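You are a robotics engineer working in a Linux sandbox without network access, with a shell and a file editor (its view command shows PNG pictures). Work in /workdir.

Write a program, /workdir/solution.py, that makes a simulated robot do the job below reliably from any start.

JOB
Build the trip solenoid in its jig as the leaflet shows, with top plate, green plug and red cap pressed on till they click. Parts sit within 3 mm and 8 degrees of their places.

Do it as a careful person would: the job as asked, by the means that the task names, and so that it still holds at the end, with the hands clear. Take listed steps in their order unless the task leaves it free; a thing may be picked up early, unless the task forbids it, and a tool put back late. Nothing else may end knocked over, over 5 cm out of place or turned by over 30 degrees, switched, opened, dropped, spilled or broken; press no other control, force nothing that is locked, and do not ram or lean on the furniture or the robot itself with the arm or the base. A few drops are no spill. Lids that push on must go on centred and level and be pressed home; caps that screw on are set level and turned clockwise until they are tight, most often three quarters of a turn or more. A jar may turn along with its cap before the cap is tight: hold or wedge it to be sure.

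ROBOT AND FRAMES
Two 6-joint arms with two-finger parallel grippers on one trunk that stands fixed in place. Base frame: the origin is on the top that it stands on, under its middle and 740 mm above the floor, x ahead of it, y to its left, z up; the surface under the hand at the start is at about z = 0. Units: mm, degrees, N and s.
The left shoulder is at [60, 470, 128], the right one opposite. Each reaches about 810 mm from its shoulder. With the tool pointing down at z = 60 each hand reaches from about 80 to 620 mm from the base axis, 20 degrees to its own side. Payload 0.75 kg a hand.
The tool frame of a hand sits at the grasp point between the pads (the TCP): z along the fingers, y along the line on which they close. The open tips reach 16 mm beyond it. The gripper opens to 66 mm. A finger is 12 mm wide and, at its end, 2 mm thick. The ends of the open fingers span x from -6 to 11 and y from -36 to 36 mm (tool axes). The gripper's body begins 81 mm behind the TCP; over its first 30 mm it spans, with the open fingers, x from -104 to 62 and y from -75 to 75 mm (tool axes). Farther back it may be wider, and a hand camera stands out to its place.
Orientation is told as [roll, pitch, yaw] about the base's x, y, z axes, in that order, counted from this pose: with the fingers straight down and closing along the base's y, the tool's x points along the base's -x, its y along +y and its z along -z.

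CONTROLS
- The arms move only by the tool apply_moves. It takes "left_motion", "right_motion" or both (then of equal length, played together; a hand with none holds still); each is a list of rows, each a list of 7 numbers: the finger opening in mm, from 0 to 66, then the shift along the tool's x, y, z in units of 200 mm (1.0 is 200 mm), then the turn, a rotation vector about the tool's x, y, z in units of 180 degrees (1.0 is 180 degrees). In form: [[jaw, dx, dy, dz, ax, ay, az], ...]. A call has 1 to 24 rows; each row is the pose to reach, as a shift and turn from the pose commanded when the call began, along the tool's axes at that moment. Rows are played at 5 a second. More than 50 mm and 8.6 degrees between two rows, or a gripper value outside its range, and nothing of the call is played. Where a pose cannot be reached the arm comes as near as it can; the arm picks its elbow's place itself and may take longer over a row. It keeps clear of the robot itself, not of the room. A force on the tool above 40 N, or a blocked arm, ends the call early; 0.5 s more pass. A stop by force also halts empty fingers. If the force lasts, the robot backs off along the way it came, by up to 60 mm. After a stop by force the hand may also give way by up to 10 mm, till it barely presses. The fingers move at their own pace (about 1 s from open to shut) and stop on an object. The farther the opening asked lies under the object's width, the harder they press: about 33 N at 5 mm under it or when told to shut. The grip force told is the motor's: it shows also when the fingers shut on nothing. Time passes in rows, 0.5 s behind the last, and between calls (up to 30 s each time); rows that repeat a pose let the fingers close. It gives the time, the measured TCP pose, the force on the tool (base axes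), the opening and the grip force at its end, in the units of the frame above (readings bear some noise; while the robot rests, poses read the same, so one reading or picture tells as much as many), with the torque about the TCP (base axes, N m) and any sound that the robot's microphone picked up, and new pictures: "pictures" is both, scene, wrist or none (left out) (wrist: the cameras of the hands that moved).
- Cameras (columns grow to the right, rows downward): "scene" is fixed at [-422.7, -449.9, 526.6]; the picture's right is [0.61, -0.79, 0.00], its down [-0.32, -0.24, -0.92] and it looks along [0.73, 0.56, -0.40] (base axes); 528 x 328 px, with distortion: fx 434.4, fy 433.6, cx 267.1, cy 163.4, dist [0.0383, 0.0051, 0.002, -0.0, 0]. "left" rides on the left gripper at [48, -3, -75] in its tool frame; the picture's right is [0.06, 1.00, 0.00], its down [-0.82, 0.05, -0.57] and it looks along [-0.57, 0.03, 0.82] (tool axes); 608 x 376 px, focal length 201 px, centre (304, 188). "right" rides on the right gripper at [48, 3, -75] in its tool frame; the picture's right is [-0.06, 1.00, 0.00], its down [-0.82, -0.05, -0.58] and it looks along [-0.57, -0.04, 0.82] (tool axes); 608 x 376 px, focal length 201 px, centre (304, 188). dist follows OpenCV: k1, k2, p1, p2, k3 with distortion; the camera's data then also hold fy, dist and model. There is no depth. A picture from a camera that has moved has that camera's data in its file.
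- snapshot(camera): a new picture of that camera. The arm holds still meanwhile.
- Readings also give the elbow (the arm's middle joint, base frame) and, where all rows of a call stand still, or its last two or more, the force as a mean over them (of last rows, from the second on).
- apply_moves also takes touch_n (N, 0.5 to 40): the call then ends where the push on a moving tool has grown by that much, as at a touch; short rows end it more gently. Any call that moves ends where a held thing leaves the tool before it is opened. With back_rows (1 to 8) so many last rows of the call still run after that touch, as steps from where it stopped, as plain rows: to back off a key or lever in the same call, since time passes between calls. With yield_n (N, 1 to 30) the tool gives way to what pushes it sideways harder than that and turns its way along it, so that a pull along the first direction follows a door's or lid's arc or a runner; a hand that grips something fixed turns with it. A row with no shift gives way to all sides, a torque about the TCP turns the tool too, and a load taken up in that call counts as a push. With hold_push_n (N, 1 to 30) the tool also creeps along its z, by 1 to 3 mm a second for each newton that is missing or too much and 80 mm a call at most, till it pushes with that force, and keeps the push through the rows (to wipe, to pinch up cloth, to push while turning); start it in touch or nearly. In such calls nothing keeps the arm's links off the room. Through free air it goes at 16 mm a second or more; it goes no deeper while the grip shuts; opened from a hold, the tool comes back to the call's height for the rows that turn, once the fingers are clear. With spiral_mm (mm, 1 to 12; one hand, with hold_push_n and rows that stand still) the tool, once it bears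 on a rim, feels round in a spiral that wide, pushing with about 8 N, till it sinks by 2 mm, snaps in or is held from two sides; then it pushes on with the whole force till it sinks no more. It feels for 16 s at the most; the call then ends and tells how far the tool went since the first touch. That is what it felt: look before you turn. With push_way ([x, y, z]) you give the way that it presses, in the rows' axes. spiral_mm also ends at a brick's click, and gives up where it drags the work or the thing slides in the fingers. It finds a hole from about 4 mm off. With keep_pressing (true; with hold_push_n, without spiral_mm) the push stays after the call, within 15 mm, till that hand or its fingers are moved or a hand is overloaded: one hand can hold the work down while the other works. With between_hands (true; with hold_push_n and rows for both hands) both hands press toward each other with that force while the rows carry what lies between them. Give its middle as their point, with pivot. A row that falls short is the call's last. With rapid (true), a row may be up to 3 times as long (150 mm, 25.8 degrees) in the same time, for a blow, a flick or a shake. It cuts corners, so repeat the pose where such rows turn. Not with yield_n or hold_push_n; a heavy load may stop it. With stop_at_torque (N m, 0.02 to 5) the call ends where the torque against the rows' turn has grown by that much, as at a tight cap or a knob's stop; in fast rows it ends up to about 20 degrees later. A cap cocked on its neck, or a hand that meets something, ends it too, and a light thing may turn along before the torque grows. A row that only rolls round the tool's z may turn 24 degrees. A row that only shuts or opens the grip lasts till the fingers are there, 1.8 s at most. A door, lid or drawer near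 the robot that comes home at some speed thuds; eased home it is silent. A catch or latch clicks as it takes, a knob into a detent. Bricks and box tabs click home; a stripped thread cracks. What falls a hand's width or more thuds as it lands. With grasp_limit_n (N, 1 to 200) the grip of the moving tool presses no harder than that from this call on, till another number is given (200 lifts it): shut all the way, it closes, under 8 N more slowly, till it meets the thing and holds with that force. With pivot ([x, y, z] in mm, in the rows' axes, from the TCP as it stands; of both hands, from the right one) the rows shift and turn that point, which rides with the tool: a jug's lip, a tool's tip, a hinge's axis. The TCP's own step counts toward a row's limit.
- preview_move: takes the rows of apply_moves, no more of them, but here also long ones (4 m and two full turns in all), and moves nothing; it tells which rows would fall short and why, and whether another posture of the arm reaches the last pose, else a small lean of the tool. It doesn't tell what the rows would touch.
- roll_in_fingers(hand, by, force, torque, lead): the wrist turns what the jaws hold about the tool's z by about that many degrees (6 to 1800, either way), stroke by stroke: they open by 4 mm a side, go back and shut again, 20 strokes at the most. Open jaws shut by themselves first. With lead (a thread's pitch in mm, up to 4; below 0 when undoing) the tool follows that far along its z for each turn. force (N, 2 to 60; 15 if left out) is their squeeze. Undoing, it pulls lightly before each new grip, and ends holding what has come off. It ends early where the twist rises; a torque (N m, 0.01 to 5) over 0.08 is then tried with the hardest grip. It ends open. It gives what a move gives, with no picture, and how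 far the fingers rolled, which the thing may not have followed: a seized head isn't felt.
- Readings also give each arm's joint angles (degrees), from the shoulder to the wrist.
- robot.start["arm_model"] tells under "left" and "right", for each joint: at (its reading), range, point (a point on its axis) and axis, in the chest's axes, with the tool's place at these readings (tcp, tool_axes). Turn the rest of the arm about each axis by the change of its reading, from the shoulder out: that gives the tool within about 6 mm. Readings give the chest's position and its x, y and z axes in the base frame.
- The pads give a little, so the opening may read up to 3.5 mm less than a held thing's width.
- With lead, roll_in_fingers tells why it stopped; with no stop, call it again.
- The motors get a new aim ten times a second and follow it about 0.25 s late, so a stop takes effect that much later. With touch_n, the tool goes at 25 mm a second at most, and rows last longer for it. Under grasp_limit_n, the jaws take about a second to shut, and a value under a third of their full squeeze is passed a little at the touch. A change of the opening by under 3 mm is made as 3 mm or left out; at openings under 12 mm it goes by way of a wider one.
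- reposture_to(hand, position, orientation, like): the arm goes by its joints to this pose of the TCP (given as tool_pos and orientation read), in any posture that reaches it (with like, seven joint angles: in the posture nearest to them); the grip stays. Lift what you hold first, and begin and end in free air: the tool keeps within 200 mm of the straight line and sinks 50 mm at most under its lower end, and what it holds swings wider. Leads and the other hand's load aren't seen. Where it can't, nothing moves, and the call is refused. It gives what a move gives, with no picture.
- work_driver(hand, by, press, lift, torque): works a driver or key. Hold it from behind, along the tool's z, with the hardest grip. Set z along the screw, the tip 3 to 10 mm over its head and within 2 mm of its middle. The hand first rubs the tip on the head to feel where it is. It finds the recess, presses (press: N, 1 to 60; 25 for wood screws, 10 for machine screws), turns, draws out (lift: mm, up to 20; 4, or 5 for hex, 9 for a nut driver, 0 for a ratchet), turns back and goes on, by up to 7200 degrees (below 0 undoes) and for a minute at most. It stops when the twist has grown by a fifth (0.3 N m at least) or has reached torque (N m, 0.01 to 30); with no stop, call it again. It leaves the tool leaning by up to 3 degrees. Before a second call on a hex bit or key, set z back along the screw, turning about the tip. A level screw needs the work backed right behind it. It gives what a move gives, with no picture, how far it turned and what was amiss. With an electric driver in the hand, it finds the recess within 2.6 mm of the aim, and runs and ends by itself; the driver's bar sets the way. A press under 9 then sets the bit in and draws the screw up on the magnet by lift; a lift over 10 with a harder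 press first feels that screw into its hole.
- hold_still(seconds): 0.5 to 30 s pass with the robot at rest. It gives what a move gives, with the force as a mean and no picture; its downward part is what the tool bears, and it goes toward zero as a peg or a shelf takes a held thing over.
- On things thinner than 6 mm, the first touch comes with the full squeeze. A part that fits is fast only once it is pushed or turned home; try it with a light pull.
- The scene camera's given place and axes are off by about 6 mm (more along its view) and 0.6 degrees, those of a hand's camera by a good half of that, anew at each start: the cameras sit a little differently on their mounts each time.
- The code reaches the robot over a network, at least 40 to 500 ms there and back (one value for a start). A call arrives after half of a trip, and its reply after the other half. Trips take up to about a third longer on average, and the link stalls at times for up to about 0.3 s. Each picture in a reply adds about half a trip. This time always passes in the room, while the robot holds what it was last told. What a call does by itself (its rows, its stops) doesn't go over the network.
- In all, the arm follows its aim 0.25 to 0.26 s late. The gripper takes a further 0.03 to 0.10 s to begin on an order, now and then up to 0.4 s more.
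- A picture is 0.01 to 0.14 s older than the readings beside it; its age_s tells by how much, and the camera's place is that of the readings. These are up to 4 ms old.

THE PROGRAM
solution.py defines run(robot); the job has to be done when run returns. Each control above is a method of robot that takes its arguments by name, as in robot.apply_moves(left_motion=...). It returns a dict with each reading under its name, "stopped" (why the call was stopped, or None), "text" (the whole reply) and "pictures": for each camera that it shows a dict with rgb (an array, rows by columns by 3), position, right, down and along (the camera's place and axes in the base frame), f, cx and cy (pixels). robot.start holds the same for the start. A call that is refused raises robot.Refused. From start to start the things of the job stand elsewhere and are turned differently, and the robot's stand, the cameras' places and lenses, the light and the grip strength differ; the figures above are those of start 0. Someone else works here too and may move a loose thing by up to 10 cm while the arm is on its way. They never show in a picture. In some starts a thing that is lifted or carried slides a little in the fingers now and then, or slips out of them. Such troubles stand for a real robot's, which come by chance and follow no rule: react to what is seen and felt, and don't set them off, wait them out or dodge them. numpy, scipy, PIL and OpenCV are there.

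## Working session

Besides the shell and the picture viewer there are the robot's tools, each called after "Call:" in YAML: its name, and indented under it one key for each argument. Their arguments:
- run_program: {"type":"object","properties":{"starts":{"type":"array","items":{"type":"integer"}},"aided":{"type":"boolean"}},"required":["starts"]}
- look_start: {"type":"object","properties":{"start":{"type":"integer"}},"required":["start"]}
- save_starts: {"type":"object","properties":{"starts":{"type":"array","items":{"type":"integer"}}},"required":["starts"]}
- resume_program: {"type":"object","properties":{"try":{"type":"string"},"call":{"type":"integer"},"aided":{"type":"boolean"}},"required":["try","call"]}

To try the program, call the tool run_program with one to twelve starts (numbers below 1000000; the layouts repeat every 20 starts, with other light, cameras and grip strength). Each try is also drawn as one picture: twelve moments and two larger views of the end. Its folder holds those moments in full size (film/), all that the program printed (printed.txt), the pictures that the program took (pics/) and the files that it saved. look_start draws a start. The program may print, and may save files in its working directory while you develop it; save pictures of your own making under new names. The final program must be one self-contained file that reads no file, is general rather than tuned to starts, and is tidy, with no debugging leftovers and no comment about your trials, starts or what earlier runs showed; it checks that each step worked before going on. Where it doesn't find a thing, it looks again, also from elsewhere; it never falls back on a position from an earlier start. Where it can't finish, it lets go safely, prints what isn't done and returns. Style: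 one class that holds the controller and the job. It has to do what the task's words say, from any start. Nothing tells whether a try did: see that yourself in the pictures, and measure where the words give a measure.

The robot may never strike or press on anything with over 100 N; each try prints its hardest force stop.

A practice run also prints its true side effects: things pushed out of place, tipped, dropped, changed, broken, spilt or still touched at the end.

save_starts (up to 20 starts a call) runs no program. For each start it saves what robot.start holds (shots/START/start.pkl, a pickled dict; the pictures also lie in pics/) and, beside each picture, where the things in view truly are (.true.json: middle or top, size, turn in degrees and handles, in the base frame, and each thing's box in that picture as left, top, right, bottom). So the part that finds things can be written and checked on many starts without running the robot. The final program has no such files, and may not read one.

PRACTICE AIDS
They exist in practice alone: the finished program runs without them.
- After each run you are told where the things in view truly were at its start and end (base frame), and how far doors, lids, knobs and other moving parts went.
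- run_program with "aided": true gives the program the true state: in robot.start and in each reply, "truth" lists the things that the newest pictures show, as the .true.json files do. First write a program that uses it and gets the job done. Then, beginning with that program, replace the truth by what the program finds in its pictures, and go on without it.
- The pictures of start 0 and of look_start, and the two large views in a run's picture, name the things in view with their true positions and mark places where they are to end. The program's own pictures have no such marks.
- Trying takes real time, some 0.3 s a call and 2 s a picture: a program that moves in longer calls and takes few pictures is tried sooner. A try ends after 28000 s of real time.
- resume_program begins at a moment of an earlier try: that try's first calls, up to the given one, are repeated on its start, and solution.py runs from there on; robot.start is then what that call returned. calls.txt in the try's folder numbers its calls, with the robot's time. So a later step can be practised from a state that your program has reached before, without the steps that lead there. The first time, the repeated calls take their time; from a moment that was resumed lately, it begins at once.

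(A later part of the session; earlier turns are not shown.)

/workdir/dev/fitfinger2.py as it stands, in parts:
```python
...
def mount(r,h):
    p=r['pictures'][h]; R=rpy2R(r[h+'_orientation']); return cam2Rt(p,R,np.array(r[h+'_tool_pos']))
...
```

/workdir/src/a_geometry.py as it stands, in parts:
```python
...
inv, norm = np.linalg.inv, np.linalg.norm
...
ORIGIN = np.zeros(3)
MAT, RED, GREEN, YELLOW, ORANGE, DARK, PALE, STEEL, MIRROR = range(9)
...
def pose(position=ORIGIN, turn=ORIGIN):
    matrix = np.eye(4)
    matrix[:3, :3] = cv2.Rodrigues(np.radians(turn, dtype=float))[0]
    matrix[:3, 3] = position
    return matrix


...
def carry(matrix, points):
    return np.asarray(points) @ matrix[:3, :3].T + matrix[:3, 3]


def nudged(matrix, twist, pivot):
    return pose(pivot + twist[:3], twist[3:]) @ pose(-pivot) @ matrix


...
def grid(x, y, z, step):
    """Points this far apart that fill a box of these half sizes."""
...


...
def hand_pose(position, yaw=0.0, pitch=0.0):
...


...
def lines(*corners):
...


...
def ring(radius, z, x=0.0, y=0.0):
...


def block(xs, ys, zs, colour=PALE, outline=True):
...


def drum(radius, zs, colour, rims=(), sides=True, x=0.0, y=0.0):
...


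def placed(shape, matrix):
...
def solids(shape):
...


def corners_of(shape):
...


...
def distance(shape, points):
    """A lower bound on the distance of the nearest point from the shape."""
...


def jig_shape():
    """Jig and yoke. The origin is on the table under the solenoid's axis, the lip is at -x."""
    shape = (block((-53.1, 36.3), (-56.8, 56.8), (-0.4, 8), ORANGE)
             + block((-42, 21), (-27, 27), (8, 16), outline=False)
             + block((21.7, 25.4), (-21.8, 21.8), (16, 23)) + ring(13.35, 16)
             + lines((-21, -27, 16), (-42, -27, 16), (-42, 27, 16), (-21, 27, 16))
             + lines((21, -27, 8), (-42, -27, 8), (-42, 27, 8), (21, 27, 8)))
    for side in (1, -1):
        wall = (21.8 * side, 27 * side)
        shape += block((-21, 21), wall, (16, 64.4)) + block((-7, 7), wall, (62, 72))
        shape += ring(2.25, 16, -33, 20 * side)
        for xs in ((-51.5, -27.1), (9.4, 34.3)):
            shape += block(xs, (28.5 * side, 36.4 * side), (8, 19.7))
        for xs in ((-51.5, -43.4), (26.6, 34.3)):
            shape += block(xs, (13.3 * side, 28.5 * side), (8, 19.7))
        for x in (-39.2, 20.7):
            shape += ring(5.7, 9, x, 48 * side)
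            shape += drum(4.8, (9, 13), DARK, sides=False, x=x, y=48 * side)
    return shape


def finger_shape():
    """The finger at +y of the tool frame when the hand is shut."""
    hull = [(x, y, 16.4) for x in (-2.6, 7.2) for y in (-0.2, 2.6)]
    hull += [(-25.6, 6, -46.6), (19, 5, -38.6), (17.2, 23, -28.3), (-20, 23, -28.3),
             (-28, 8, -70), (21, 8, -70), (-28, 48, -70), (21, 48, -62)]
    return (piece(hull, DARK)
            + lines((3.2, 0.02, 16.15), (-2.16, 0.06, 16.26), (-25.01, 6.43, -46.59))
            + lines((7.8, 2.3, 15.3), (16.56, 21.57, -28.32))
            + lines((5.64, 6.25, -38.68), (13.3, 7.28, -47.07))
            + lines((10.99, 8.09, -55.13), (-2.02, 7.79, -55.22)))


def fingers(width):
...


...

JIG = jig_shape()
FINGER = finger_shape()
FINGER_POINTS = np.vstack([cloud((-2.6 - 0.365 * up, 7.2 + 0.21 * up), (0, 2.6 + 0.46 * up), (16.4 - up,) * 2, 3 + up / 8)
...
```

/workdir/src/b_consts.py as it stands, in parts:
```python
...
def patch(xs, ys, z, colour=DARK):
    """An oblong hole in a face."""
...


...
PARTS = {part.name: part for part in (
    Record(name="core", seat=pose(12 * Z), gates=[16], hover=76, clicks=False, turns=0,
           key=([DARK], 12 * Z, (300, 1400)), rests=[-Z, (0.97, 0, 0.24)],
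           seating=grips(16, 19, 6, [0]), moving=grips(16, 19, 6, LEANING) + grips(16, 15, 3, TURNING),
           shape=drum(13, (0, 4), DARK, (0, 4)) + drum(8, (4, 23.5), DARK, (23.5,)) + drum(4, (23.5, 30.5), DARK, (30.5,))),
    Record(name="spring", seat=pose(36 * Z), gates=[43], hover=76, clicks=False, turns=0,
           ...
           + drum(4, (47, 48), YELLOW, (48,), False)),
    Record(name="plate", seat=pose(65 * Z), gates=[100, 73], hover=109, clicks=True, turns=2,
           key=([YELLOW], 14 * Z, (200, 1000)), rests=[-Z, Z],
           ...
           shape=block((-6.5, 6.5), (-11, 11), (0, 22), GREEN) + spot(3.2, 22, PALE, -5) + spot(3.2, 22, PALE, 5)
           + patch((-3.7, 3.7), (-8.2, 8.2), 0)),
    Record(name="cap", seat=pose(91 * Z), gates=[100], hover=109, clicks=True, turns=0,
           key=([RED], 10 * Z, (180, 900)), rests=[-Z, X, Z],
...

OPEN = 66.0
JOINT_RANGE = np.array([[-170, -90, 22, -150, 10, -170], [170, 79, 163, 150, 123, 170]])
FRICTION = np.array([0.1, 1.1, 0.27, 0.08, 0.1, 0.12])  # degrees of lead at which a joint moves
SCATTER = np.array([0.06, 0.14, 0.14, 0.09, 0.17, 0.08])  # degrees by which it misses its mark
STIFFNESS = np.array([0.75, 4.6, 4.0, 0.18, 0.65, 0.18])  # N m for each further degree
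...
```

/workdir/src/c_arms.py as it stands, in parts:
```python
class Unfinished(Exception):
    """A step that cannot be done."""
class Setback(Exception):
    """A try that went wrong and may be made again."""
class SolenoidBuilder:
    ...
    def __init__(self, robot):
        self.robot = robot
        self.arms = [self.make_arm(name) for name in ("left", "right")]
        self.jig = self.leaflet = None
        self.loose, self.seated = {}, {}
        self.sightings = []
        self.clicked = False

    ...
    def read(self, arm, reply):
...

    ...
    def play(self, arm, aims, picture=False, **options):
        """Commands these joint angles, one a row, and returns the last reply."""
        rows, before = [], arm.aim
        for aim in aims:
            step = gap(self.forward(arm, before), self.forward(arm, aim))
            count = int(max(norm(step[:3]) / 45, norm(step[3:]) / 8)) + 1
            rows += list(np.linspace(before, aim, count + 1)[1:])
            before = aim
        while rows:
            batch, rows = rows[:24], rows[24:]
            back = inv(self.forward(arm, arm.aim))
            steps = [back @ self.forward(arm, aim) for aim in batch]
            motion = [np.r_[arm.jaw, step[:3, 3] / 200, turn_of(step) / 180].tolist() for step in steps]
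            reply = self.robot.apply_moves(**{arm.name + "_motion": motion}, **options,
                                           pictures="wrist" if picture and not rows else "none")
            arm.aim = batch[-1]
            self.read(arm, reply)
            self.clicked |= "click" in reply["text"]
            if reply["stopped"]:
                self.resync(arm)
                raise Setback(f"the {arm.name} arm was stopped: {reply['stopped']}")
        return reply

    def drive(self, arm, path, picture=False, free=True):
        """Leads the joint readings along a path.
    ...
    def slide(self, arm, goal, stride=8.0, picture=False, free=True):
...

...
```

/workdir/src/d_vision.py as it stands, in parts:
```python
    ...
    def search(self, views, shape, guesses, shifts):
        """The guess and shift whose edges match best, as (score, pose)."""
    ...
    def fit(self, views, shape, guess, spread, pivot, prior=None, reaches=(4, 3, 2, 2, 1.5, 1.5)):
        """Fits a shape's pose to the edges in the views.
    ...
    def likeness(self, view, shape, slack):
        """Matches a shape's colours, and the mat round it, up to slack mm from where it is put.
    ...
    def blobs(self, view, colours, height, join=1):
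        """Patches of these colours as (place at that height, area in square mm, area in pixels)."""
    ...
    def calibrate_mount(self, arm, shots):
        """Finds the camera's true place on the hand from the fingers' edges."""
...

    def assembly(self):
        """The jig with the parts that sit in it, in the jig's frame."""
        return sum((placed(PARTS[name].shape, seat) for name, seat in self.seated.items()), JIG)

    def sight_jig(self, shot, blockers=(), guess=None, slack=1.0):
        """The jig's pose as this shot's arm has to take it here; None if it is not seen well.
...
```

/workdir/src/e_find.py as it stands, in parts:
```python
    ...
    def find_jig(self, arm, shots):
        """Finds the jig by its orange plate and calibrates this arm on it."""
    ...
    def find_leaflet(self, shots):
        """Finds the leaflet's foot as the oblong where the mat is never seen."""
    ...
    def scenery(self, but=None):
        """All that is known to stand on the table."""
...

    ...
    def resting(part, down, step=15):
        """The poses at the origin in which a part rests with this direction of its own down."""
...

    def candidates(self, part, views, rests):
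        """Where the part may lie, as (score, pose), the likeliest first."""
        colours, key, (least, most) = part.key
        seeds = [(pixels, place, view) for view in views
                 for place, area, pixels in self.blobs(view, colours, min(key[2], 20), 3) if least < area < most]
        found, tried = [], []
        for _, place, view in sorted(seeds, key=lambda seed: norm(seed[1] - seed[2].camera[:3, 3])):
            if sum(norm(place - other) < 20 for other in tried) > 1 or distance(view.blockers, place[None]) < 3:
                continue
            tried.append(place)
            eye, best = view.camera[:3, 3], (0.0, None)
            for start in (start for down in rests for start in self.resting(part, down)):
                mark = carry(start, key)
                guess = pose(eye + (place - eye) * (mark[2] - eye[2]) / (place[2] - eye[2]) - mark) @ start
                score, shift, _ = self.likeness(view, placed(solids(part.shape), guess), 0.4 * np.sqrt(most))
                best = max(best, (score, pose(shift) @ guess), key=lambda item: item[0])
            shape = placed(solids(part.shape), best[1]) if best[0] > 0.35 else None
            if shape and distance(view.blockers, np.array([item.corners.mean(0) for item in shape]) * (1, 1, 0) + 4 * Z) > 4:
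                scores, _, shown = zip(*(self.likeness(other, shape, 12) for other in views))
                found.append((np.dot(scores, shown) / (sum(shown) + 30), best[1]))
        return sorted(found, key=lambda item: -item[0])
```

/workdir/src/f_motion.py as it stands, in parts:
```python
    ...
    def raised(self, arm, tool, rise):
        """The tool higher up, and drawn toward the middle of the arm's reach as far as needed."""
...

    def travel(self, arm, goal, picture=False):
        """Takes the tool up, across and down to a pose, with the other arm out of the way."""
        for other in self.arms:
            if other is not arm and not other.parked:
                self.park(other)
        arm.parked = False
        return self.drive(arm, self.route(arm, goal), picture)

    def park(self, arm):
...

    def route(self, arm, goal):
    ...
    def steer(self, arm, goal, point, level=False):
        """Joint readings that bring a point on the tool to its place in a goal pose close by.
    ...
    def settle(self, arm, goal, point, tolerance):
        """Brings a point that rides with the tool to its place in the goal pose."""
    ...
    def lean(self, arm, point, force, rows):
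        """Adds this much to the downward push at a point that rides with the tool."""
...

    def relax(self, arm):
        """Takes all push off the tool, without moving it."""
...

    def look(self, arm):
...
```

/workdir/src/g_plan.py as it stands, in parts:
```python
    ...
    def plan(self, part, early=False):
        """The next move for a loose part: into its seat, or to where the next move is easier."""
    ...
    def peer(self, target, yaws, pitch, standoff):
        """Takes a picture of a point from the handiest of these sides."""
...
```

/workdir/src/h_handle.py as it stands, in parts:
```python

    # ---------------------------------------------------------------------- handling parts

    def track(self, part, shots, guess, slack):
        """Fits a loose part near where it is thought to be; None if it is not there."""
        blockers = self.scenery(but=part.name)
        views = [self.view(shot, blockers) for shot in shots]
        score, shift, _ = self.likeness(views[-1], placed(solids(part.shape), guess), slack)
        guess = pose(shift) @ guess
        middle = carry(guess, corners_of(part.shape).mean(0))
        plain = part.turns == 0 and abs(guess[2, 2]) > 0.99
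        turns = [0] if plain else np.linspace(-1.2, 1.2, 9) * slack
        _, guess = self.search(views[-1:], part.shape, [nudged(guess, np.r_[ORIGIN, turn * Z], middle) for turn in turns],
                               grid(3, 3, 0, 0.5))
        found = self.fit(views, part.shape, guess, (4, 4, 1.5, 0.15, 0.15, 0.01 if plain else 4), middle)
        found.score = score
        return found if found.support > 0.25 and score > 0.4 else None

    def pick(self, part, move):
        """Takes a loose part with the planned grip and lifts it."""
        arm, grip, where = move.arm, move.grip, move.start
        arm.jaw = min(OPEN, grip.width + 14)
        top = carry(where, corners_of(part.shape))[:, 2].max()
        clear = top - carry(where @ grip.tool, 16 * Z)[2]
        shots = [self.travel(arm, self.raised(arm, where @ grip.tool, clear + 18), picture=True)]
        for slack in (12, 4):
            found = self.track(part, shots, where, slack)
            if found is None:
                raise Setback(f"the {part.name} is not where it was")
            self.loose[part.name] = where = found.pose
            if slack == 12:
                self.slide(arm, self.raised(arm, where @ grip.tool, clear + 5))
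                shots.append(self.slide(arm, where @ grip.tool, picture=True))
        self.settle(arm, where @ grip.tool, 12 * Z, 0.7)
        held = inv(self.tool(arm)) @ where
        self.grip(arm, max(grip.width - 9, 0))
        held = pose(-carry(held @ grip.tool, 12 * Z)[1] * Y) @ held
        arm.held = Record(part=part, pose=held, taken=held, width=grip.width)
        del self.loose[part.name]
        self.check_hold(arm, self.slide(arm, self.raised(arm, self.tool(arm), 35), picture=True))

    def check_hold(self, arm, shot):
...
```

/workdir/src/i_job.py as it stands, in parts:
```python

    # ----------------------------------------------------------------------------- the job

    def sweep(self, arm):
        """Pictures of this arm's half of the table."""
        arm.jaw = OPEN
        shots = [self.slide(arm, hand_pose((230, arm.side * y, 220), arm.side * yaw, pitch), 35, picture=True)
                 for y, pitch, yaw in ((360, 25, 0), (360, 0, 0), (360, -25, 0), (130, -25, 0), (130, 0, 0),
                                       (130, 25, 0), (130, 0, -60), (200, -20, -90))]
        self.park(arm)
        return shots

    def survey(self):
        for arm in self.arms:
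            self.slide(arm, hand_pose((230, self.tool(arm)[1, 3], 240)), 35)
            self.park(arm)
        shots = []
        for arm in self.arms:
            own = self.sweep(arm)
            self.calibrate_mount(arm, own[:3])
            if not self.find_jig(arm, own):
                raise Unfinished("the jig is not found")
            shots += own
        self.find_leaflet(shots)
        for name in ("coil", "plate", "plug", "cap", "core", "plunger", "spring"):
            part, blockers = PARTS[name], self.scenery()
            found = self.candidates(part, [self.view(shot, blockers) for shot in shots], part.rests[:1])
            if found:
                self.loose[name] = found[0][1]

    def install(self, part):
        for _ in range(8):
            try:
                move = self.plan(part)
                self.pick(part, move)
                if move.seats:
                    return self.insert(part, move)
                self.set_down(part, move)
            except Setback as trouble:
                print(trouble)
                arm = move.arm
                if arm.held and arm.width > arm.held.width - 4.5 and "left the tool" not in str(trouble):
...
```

View /workdir/pics/m.png

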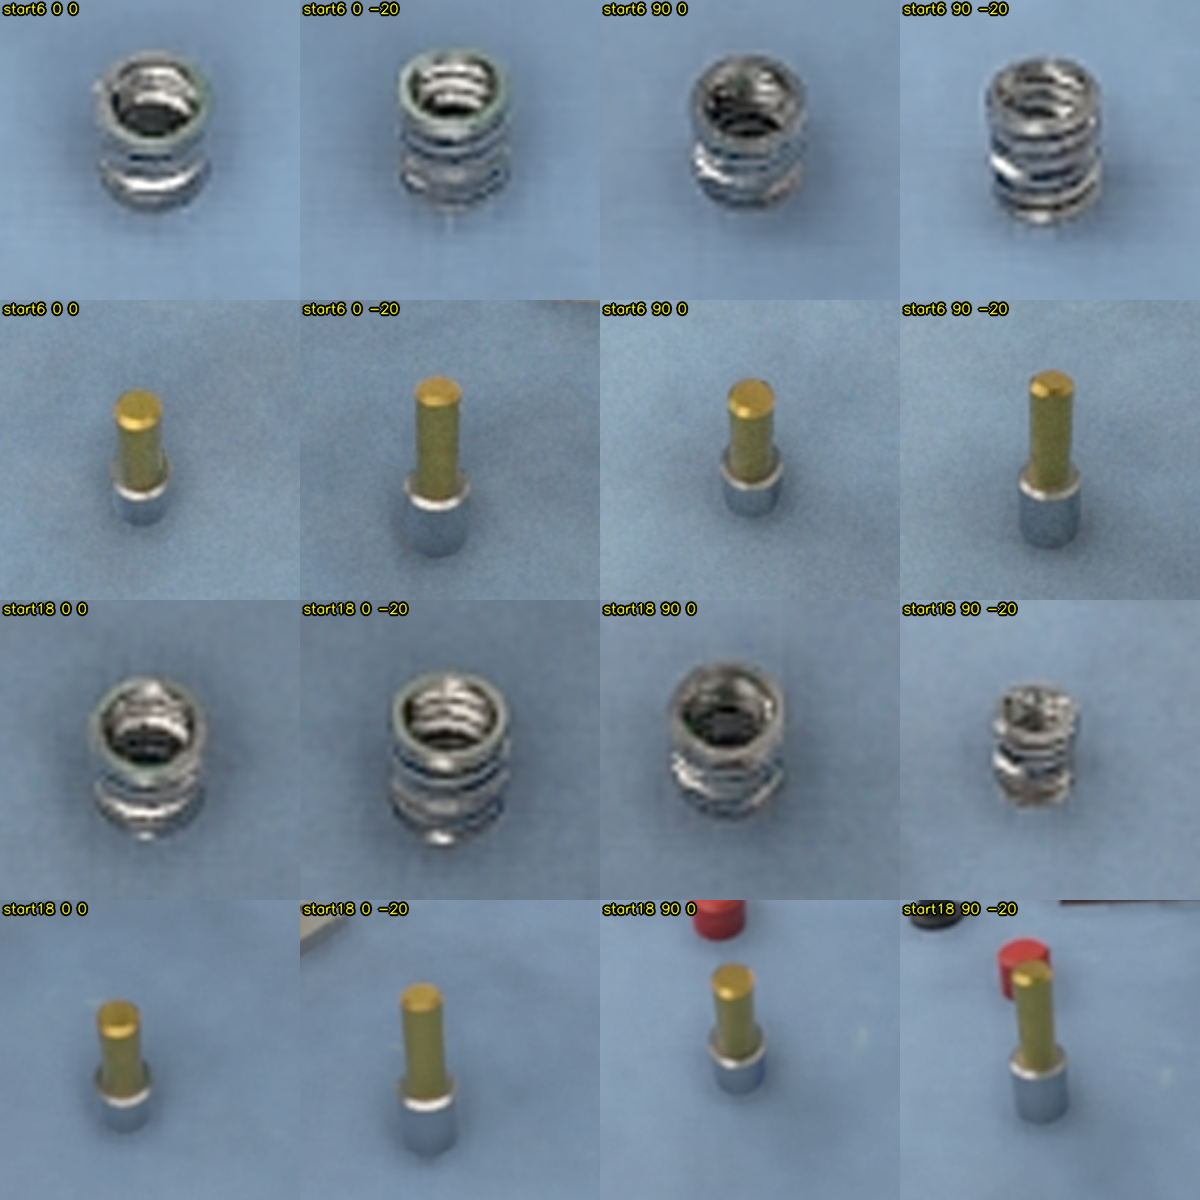

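```bash
cd /workdir && df -h . | tail -1 && ls runs/018_start0/pics | head -8 && ls runs/018_start0/pics | wc -l && du -sh runs && sed -n 20,30p runs/018_start0/calls.txt | cut -c1-150 && cp -r src dev/src_ctx3
python - <<'E'
import re
def sub(p,a,b,n=1):
    s=open(p).read(); assert s.count(a)>=1,(p,a); open(p,'w').write(s.replace(a,b) if n==0 else s.replace(a,b,n))
# ---- geometry: base and yoke apart
s=open('src/a_geometry.py').read()
a=s.index('def jig_shape'); b=s.index('def finger_shape')
s=s[:a]+'''def base_shape():
    """The jig's base. Its origin is on the table under the solenoid's axis."""
    shape = block((-53.1, 36.3), (-56.8, 56.8), (-0.4, 8), ORANGE)
    for side in (1, -1):
        for xs in ((-51.5, -27.1), (9.4, 34.3)):
            shape += block(xs, (28.5 * side, 36.4 * side), (8, 19.7))
        for xs in ((-51.5, -43.4), (26.6, 34.3)):
            shape += block(xs, (13.3 * side, 28.5 * side), (8, 19.7))
        for x in (-39.2, 20.7):
            shape += ring(5.7, 9, x, 48 * side)
            shape += drum(4.8, (9, 13), DARK, sides=False, x=x, y=48 * side)
    return shape


def yoke_shape():
    """The yoke as it lies in the jig, with its lip at -x."""
    shape = (block((-42, 21), (-27, 27), (8, 16), outline=False)
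             + block((21.7, 25.4), (-21.8, 21.8), (16, 23)) + ring(13.35, 16))
    for z in (8, 16):
        shape += lines((-21, -27, z), (-42, -27, z), (-42, 27, z), (-21, 27, z))
    for side in (1, -1):
        wall = (21.8 * side, 27 * side)
        shape += block((-21, 21), wall, (16, 64.4)) + block((-7, 7), wall, (62, 72))
        shape += ring(2.25, 16, -33, 20 * side)
    return shape


'''+s[b:]
s=s.replace("JIG = jig_shape()\n","BASE, YOKE = base_shape(), yoke_shape()\nJIG = BASE + YOKE\n")
open('src/a_geometry.py','w').write(s)
sub('src/b_consts.py','gates=[100, 73]','gates=[100, 92, 73]')
sub('src/b_consts.py','seat=pose(91 * Z)','seat=pose(90 * Z)')
sub('src/b_consts.py','patch((-3.7, 3.7), (-8.2, 8.2), 0))','patch((-3.7, 3.7), (-8.2, 8.2), 0, GREEN))')
s=open('src/b_consts.py').read()
for n in ('core','spring','coil','plunger','plate','plug','cap'):
    s=re.sub(r'(name="%s".*?clicks=\w+)'%n, r'\1, felt=%s'%(n not in('coil','plate')), s, 1)
s=s.replace("OPEN = 66.0\n","""OPEN = 66.0
PADS = np.array([2.0, 0, 12])
PECKS = [0.45 * np.sqrt(k) * np.array([np.cos(2.4 * k), np.sin(2.4 * k), 0]) for k in (0, *range(26))]
""")
open('src/b_consts.py','w').write(s)
sub('src/c_arms.py','''self.clicked |= "click" in reply["text"]''','''self.clicked |= "snap" in reply["text"] or "click" in reply["text"]''')
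sub('src/c_arms.py','self.loose, self.seated = {}, {}','self.loose, self.lost, self.seated = {}, {}, {}')
sub('src/d_vision.py','''    def assembly(self):
        """The jig with the parts that sit in it, in the jig's frame."""
        return sum((placed(PARTS[name].shape, seat) for name, seat in self.seated.items()), JIG)''',
'''    def assembly(self, mount=JIG):
        """The jig, or the yoke alone, with the parts that sit in it, in the jig's frame."""
        return sum((placed(PARTS[name].shape, seat) for name, seat in self.seated.items()), mount)''')
# ---- finding
s=open('src/e_find.py').read()
s=s[:s.index('    def candidates')]+'''    def guesses(self, part, view, place, rests):
        """The ways in which a part may rest so as to show its patch at this place, the likeliest first."""
        eye, found = view.camera[:3, 3], []
        for start in (start for down in rests for start in self.resting(part, down)):
            mark = carry(start, part.key[1])
            guess = pose(eye + (place - eye) * (mark[2] - eye[2]) / (place[2] - eye[2]) - mark) @ start
            score, shift, _ = self.likeness(view, placed(solids(part.shape), guess), 0.4 * np.sqrt(part.key[2][1]))
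            found.append((score, pose(shift) @ guess))
        return sorted(found, key=lambda item: -item[0])

    def patches(self, part, view):
        """The places of the patches that have the colour and size of this part's."""
        colours, key, (least, most) = part.key
        return [place for place, area, _ in self.blobs(view, colours, min(key[2], 20), 3)
                if least < area < most and distance(view.blockers, place[None]) > 3]

    def candidates(self, part, shots, rests, blockers=()):
        """Where the part may lie, as (score, pose), the likeliest first."""
        blockers = [*self.scenery(but=part.name), *blockers]
        views = [self.view(shot, blockers) for shot in shots]
        seeds = [(place, view) for view in views for place in self.patches(part, view)]
        found, tried = [], []
        for place, view in sorted(seeds, key=lambda seed: norm(seed[0] - seed[1].camera[:3, 3])):
            if sum(norm(place - other) < 20 for other in tried) < 2:
                tried.append(place)
                score, guess = self.guesses(part, view, place, rests)[0]
                shape = placed(solids(part.shape), guess)
                feet = np.array([(*item.corners.mean(0)[:2], 4) for item in shape])
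                if score > 0.35 and distance(blockers, feet) > 4:
                    scores, _, shown = zip(*(self.likeness(other, shape, 12) for other in views))
                    found.append((np.dot(scores, shown) / (sum(shown) + 30), guess))
        return sorted(found, key=lambda item: -item[0])

    def track(self, part, shot, guess, slack):
        """Fits a loose part near where it is thought to be, with a score from its colours and edges."""
        view = self.view(shot, self.scenery(but=part.name))
        score, shift, _ = self.likeness(view, placed(solids(part.shape), guess), slack)
        guess = pose(shift * (slack > 2)) @ guess
        middle = carry(guess, corners_of(part.shape).mean(0))
        plain = part.turns == 0 and abs(guess[2, 2]) > 0.99
        turns = [0] if plain else np.linspace(-1.2, 1.2, 9) * slack
        _, start = self.search([view], part.shape, [nudged(guess, np.r_[ORIGIN, turn * Z], middle) for turn in turns],
                               grid(1, 1, 0, 1 / 6) * min(slack, 3))
        found = self.fit([view], part.shape, start, (4, 4, 1.2, 0.15, 0.15, 0.01 if plain else 4), middle)
        found.score = self.likeness(view, placed(solids(part.shape), found.pose), 0.5)[0] * found.support
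        return found

    def examine(self, part, where):
        """Tells from a close look across its corner how a part lies near this pose; None if it does not."""
        middle = carry(where, corners_of(part.shape).mean(0))
        level = where[:2, abs(where[2, :3]).argmin()]
        yaws = np.degrees(np.arctan2(level[1], level[0])) + np.arange(45, 360, 90)
        shot = self.peer(middle, yaws, -20, 55)
        view = self.view(shot, self.scenery(but=part.name))
        places = [place for place in self.patches(part, view) if norm((place - middle)[:2]) < 45]
        fits = [self.track(part, shot, guess, 7) for place in places
                for _, guess in self.guesses(part, view, place, part.rests)[:12]]
        best = max(fits, key=lambda found: found.score, default=None)
        return best.pose if best and best.score > 0.3 else None

    def find_in_jig(self, part, shot):
        """The part's pose in the jig's frame if it stands in its seat or on its way there, else None."""
        jig = self.sight_seat(shot, placed(part.shape, self.jig @ part.seat), self.jig)
        view = self.view(shot, placed(self.assembly(), jig))
        guesses = [jig @ pose((height - part.seat[2, 3]) * Z) @ part.seat for height in (part.seat[2, 3], *part.gates)]
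        best = max((self.fit([view], part.shape, guess, (0.5, 0.5, 0.2, 0.7, 0.7, 1.5), guess[:3, 3], None, (2, 2, 1.5, 1.5))
                    for guess in guesses), key=lambda found: found.support)
        return inv(jig) @ best.pose if best.support > 0.35 else None

    def lookouts(self, near):
        """Sets of pictures from ever farther round a point, or of the whole table."""
        if near is not None:
            yield [self.peer(near, yaws, 0, 190) for yaws in ((-70, -40, 180), (70, 40, 140))]
        for height in (220, 290):
            yield [shot for arm in self.arms for shot in self.sweep(arm, height)]

    def seek(self, part):
        """Finds a part whose place, or the way it lies, is not sure."""
        where = self.loose.pop(part.name, None)
        near = self.lost.pop(part.name, None) if where is None else where[:3, 3] * (1, 1, 0)
        found = None if where is None else self.examine(part, where)
        lookouts = self.lookouts(near)
        while found is None:
            shots = next(lookouts, None)
            if shots is None:
                raise Unfinished(f"the {part.name} is not found")
            looks = (self.examine(part, guess) for _, guess in self.candidates(part, shots, part.rests)[:3])
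            found = next((look for look in looks if look is not None), None)
        self.loose[part.name] = found

    def notice(self, shot, place, blockers=()):
        """Makes sure that no other part has been put near a place where the hand is to go down."""
        for name, where in self.loose.items():
            for score, found in self.candidates(PARTS[name], [shot], [-where[2, :3].round()], blockers)[:1]:
                if score > 0.6 and norm(found[:2, 3] - place[:2]) < 80 and norm(found[:2, 3] - where[:2, 3]) > 30:
                    self.loose[name] = found
                    raise Setback(f"the {name} has been moved")
'''
open('src/e_find.py','w').write(s)
open('src/h_handle.py','w').write('''
    # ---------------------------------------------------------------------- handling parts

    def pick(self, part, move):
        """Takes a loose part with the planned grip and lifts it."""
        arm, grip, where = move.arm, move.grip, move.start
        arm.jaw = min(OPEN, grip.width + 14)
        tips, top = carry(where @ grip.tool, 16 * Z)[2], carry(where, corners_of(part.shape))[:, 2].max()
        shot = self.travel(arm, self.raised(arm, where @ grip.tool, max(top + 18, 62) - tips), picture=True)
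        self.notice(shot, where[:3, 3])
        for slack, rise in ((12, top + 6 - tips), (4, 0), (1, None)):
            found = self.track(part, shot, where, slack)
            if found.score < 0.2:
                raise Setback(f"the {part.name} is not where it was")
            where = found.pose
            if rise is not None:
                shot = self.slide(arm, self.raised(arm, where @ grip.tool, rise), picture=True)
        self.settle(arm, where @ grip.tool, PADS, 0.7)
        held = inv(self.tool(arm)) @ where
        held = pose(-carry(held @ grip.tool, PADS)[1] * Y) @ held
        arm.held = Record(part=part, pose=held, taken=held, width=grip.width, origin=move.start)
        del self.loose[part.name]
        self.check_hold(arm, self.grip(arm, max(grip.width - 9, 0), picture=True))
        arm.held.taken = arm.held.pose
        self.check_hold(arm, self.slide(arm, self.raised(arm, self.tool(arm), 35), picture=True))

    @staticmethod
    def holds(arm):
        return arm.held is not None and -4.8 < arm.width - arm.held.width < 2.5

    def check_hold(self, arm, shot):
        """Measures anew how the part lies between the fingers."""
        held = arm.held
        if not self.holds(arm):
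            raise Setback(f"the {held.part.name} is not in the hand")
        view = self.view(shot, placed(self.scenery(), inv(self.tool(arm))), np.eye(4))
        found = self.fit([view], held.part.shape, held.pose, (0.7, 0.3, 0.15, 0.1, 0.1, 1), PADS, held.taken)
        held.pose = found.pose

    def foot(self, arm):
        return carry(self.tool(arm), arm.held.pose[:3, 3])

    def descend(self, arm, goal):
        """Lowers the held part by a few millimetres, chiefly by the shoulder; tells how far it stays above the goal."""
        tool, point = goal @ inv(arm.held.pose), arm.held.pose[:3, 3]
        path = np.linspace(arm.q, self.steer(arm, tool, point), 7)[1:]
        self.drive(arm, path, free=False)
        if self.foot(arm)[2] > goal[2, 3] + 0.8:
            self.lean(arm, point, 2, 2)
        return self.foot(arm)[2] - goal[2, 3]

    def touch_down(self, arm, goal):
        """Lowers the held part toward a pose until it rests on something there."""
        for _ in range(4):
            if self.descend(arm, pose((self.foot(arm)[2] - goal[2, 3] - 7) * Z) @ goal) > 3:
                return
        raise Setback(f"the {arm.held.part.name} meets no ground")

    def let_go(self, arm, play):
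        """Opens the fingers a little and draws them up."""
        self.relax(arm)
        self.grip(arm, min(OPEN, arm.held.width + play))
        self.lost[arm.held.part.name], arm.held = self.foot(arm) * (1, 1, 0), None
        return self.slide(arm, self.raised(arm, self.tool(arm), 40), picture=True, free=False)

    def set_down(self, arm, goal):
        part, held = arm.held.part, arm.held
        shot = self.travel(arm, self.raised(arm, goal @ inv(held.pose), 55), picture=True)
        self.check_hold(arm, shot)
        self.notice(shot, goal[:3, 3], placed(part.shape, self.tool(arm) @ held.pose))
        self.slide(arm, pose(12 * Z) @ goal @ inv(held.pose))
        self.settle(arm, pose(5 * Z) @ goal @ inv(held.pose), held.pose[:3, 3], 2)
        self.touch_down(arm, goal)
        where = pose((self.foot(arm) - goal[:3, 3]) * (1, 1, 0)) @ goal
        if self.track(part, self.let_go(arm, 14), where, 6).score < 0.2:
            raise Setback(f"the {part.name} did not stay where it was put")
        self.loose[part.name] = where

    # --------------------------------------------------------------------------- inserting

    def sight_seat(self, shot, blockers, guess):
        """The jig's pose as the yoke tells it, which has some play on its base."""
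        jig = self.sight_jig(shot, blockers, guess)
        if jig is None:
            raise Setback("the jig is not seen well")
        view = self.view(shot, blockers + placed(BASE, jig))
        return self.fit([view], self.assembly(YOKE), jig, (0.5, 0.5, 0.02, 0.01, 0.01, 0.5), jig[:3, 3], None, (2, 1.5, 1.5)).pose

    def aim(self, arm, shot, seat):
        """Measures the held part and its seat in one picture."""
        self.check_hold(arm, shot)
        held = placed(arm.held.part.shape, self.tool(arm) @ arm.held.pose)
        seat.jig = self.sight_seat(shot, held, seat.jig)

    @staticmethod
    def above(seat, height, offset=ORIGIN):
        """The pose of a part on the way to its seat, with its foot at this height in the jig."""
        return seat.jig @ pose(offset + (height - seat.pose[2, 3]) * Z) @ seat.pose

    def height(self, arm, seat):
        return carry(inv(seat.jig), self.foot(arm))[2]

    def poise(self, arm, goal, tolerance):
        self.settle(arm, goal @ inv(arm.held.pose), arm.held.pose[:3, 3], tolerance)

    def back_off(self, arm, goal):
        """Draws the held part up from what it rests on."""
        point = arm.held.pose[:3, 3]
        lifted = pose((goal[2, 3] - self.foot(arm)[2]) * Z) @ self.tool(arm)
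        self.drive(arm, [self.steer(arm, lifted, point)], free=False)
        self.poise(arm, goal, 0.6)

    def feel(self, arm, seat, gate):
        """Rests the held part on the rim beside its opening, to learn how far it is from the camera."""
        held, aside = arm.held, carry(inv(seat.jig), self.tool(arm)[:3, 1] + seat.jig[:3, 3]) * (5.5, 5.5, 0)
        self.poise(arm, self.above(seat, gate + 5, aside), 1)
        self.touch_down(arm, self.above(seat, gate, aside))
        error = self.height(arm, seat) - gate
        if abs(error) > 5:
            raise Setback(f"the {held.part.name} is not held as it seems")
        sight = carry(held.pose, corners_of(held.part.shape).mean(0)) - arm.mount[:3, 3]
        shift = pose(sight * error / -(self.tool(arm)[2, :3] @ sight))
        held.pose, held.taken = shift @ held.pose, shift @ held.taken
        self.back_off(arm, self.above(seat, gate + 3.5))

    def thread(self, arm, seat, gate):
        """Dabs the held part round an opening at this height until it goes in."""
        for count, offset in enumerate(PECKS):
            self.back_off(arm, self.above(seat, gate + 3, offset)) if count else None
            if count % 3 == 0:
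                self.aim(arm, self.look(arm), seat)
                self.poise(arm, self.above(seat, gate + 3, offset), 0.6)
            self.descend(arm, self.above(seat, gate - 5, offset))
            if self.height(arm, seat) < gate - 2.3:
                return
        raise Setback(f"the {arm.held.part.name} does not go in")

    def feed(self, arm, seat, goal):
        """Lowers the held part to this height in short steps, and frees it where it catches."""
        for _ in range(16):
            height = self.height(arm, seat)
            if height < goal + 3.5:
                return
            step = max(goal, height - 9)
            self.slide(arm, self.above(seat, step) @ inv(arm.held.pose), 3, free=False)
            if self.height(arm, seat) > step + 3.5 and self.descend(arm, self.above(seat, step)) > 3.5:
                catch = self.height(arm, seat)
                self.back_off(arm, self.above(seat, catch + 3))
                self.thread(arm, seat, catch)
        raise Setback(f"the {arm.held.part.name} sticks on its way")

    def press(self, arm):
        """Pushes the held part down, harder and harder, until it clicks."""
        for force in (8, 6, 5, 4, 3, 3, 3, 3):
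            if self.clicked:
                return
            self.lean(arm, arm.held.pose[:3, 3], force, 3)
        if not self.clicked:
            raise Setback(f"the {arm.held.part.name} does not click")

    def insert(self, arm, goal):
        part, seat = arm.held.part, Record(jig=self.jig, pose=inv(self.jig) @ goal)
        self.clicked, floor = False, part.seat[2, 3]
        self.aim(arm, self.travel(arm, self.above(seat, part.hover) @ inv(arm.held.pose), picture=True), seat)
        if part.felt:
            self.feel(arm, seat, part.gates[0])
        else:
            self.poise(arm, self.above(seat, part.gates[0] + 4), 1.5)
        for gate in part.gates:
            self.feed(arm, seat, gate + 3)
            self.thread(arm, seat, gate)
        self.feed(arm, seat, floor + 1)
        self.touch_down(arm, self.above(seat, floor))
        if self.height(arm, seat) > floor + 2.5 + 2 * part.clicks:
            raise Setback(f"the {part.name} does not go home")
        if part.clicks:
            self.press(arm)
        if not self.inspect(part, self.let_go(arm, 8)):
            raise Setback(f"the {part.name} is not seen in its seat")

    def inspect(self, part, shot):
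        """Books the part as seated, or as loose in the jig, if the picture shows it there."""
        where = self.find_in_jig(part, shot)
        if where is None:
            return False
        if norm(where[:3, 3] - part.seat[:3, 3]) < 2.5 and (self.clicked or not part.clicks):
            self.seated[part.name] = part.seat
        else:
            self.loose[part.name] = self.jig @ where
        return True
''')
open('src/i_job.py','w').write('''
    # ----------------------------------------------------------------------------- the job

    def sweep(self, arm, height):
        """Pictures of this arm's half of the table."""
        self.make_room(arm)
        self.park(arm)
        arm.jaw = OPEN
        shots = [self.slide(arm, hand_pose((230, arm.side * y, height), arm.side * yaw, pitch), 35, picture=True)
                 for y, pitch, yaw in ((360, 25, 0), (360, 0, 0), (360, -25, 0), (130, -25, 0), (130, 0, 0),
                                       (130, 25, 0), (130, 0, -60), (200, -20, -90))]
        arm.parked = False
        return shots

    def survey(self):
        for arm in self.arms:
            self.slide(arm, hand_pose((230, self.tool(arm)[1, 3], 240)), 35)
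            self.park(arm)
        shots = []
        for arm in self.arms:
            own = self.sweep(arm, 220)
            self.calibrate_mount(arm, own[:3])
            if not self.find_jig(arm, own) and not self.find_jig(arm, self.sweep(arm, 290)):
                raise Unfinished("the jig is not found")
            shots += own
        self.find_leaflet(shots)
        for name in ("coil", "plate", "plug", "cap", "core", "plunger", "spring"):
            for _, where in self.candidates(PARTS[name], shots, PARTS[name].rests[:1])[:1]:
                self.loose[name] = where

    def recover(self, part):
        """After a setback: puts back what is still held, lifts the hands, and doubts the part's place."""
        for arm in (arm for arm in self.arms if not arm.parked):
            self.relax(arm)
            self.grip(arm, arm.jaw)
            if self.holds(arm):
                self.slide(arm, self.raised(arm, self.tool(arm), 30), 5)
                self.set_down(arm, arm.held.origin)
            else:
                if arm.held:
                    self.lost[part.name], arm.held = self.foot(arm) * (1, 1, 0), None
                self.slide(arm, self.raised(arm, self.tool(arm), 30))

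    def attempt(self, part, doubtful):
        """One move of a part toward its seat."""
        near = self.lost.get(part.name)
        if part.name not in self.loose and near is not None and norm(near - self.jig[:3, 3]) < 45:
            if self.inspect(part, self.peer(self.jig[:3, 3] + part.seat[:3, 3], (0, -30, 30, -60, 60), 0, 90)):
                return
        where = self.loose.get(part.name)
        if where is None or where[2, 2] < 0.9 or doubtful:
            self.seek(part)
        move = self.plan(part)
        self.pick(part, move)
        (self.insert if move.seats else self.set_down)(move.arm, move.goal)

    def install(self, part):
        troubled = False
        for _ in range(14):
            try:
                if troubled:
                    self.recover(part)
                doubtful, troubled = troubled, False
                self.attempt(part, doubtful)
            except Setback as trouble:
                print(f"{part.name}: {trouble}; trying again")
                troubled = True
            if part.name in self.seated:
                return
        raise Unfinished(f"the {part.name} could not be put in")

    def build(self):
        try:
            if self.jig is None:
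                self.survey()
            for part in PARTS.values():
                if part.name not in self.seated:
                    self.install(part)
        except (Unfinished, Setback) as trouble:
            print(f"Not done: {trouble}")
        for arm in self.arms:
            if not arm.parked:
                self.park(arm)
''')
sub('src/f_motion.py','''        for other in self.arms:
            if other is not arm and not other.parked:
                self.park(other)
        arm.parked = False
        return self.drive(arm, self.route(arm, goal), picture)
''','''        self.make_room(arm)
        arm.parked = False
        return self.drive(arm, self.route(arm, goal), picture)

    def make_room(self, arm):
        for other in self.arms:
            if other is not arm and not other.parked:
                self.park(other)
''')
E
```

```text
/dev/vda        252G  2.4G   79G   3% /
000_left.json
000_left.png
000_right.json
000_right.png
000_scene.json
000_scene.png
007_left.json
007_left.png
156
844M	runs
20 61.2 s apply_moves
21 64.3 s apply_moves
22 69.6 s apply_moves
23 80.9 s apply_moves
24 82.8 s apply_moves
25 85.0 s apply_moves
26 87.0 s apply_moves
27 89.5 s apply_moves
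28 94.8 s apply_moves
29 97.8 s apply_moves
30 97.8 s snapshot<stdin>:42: DeprecationWarning: 'count' is passed as positional argument
```

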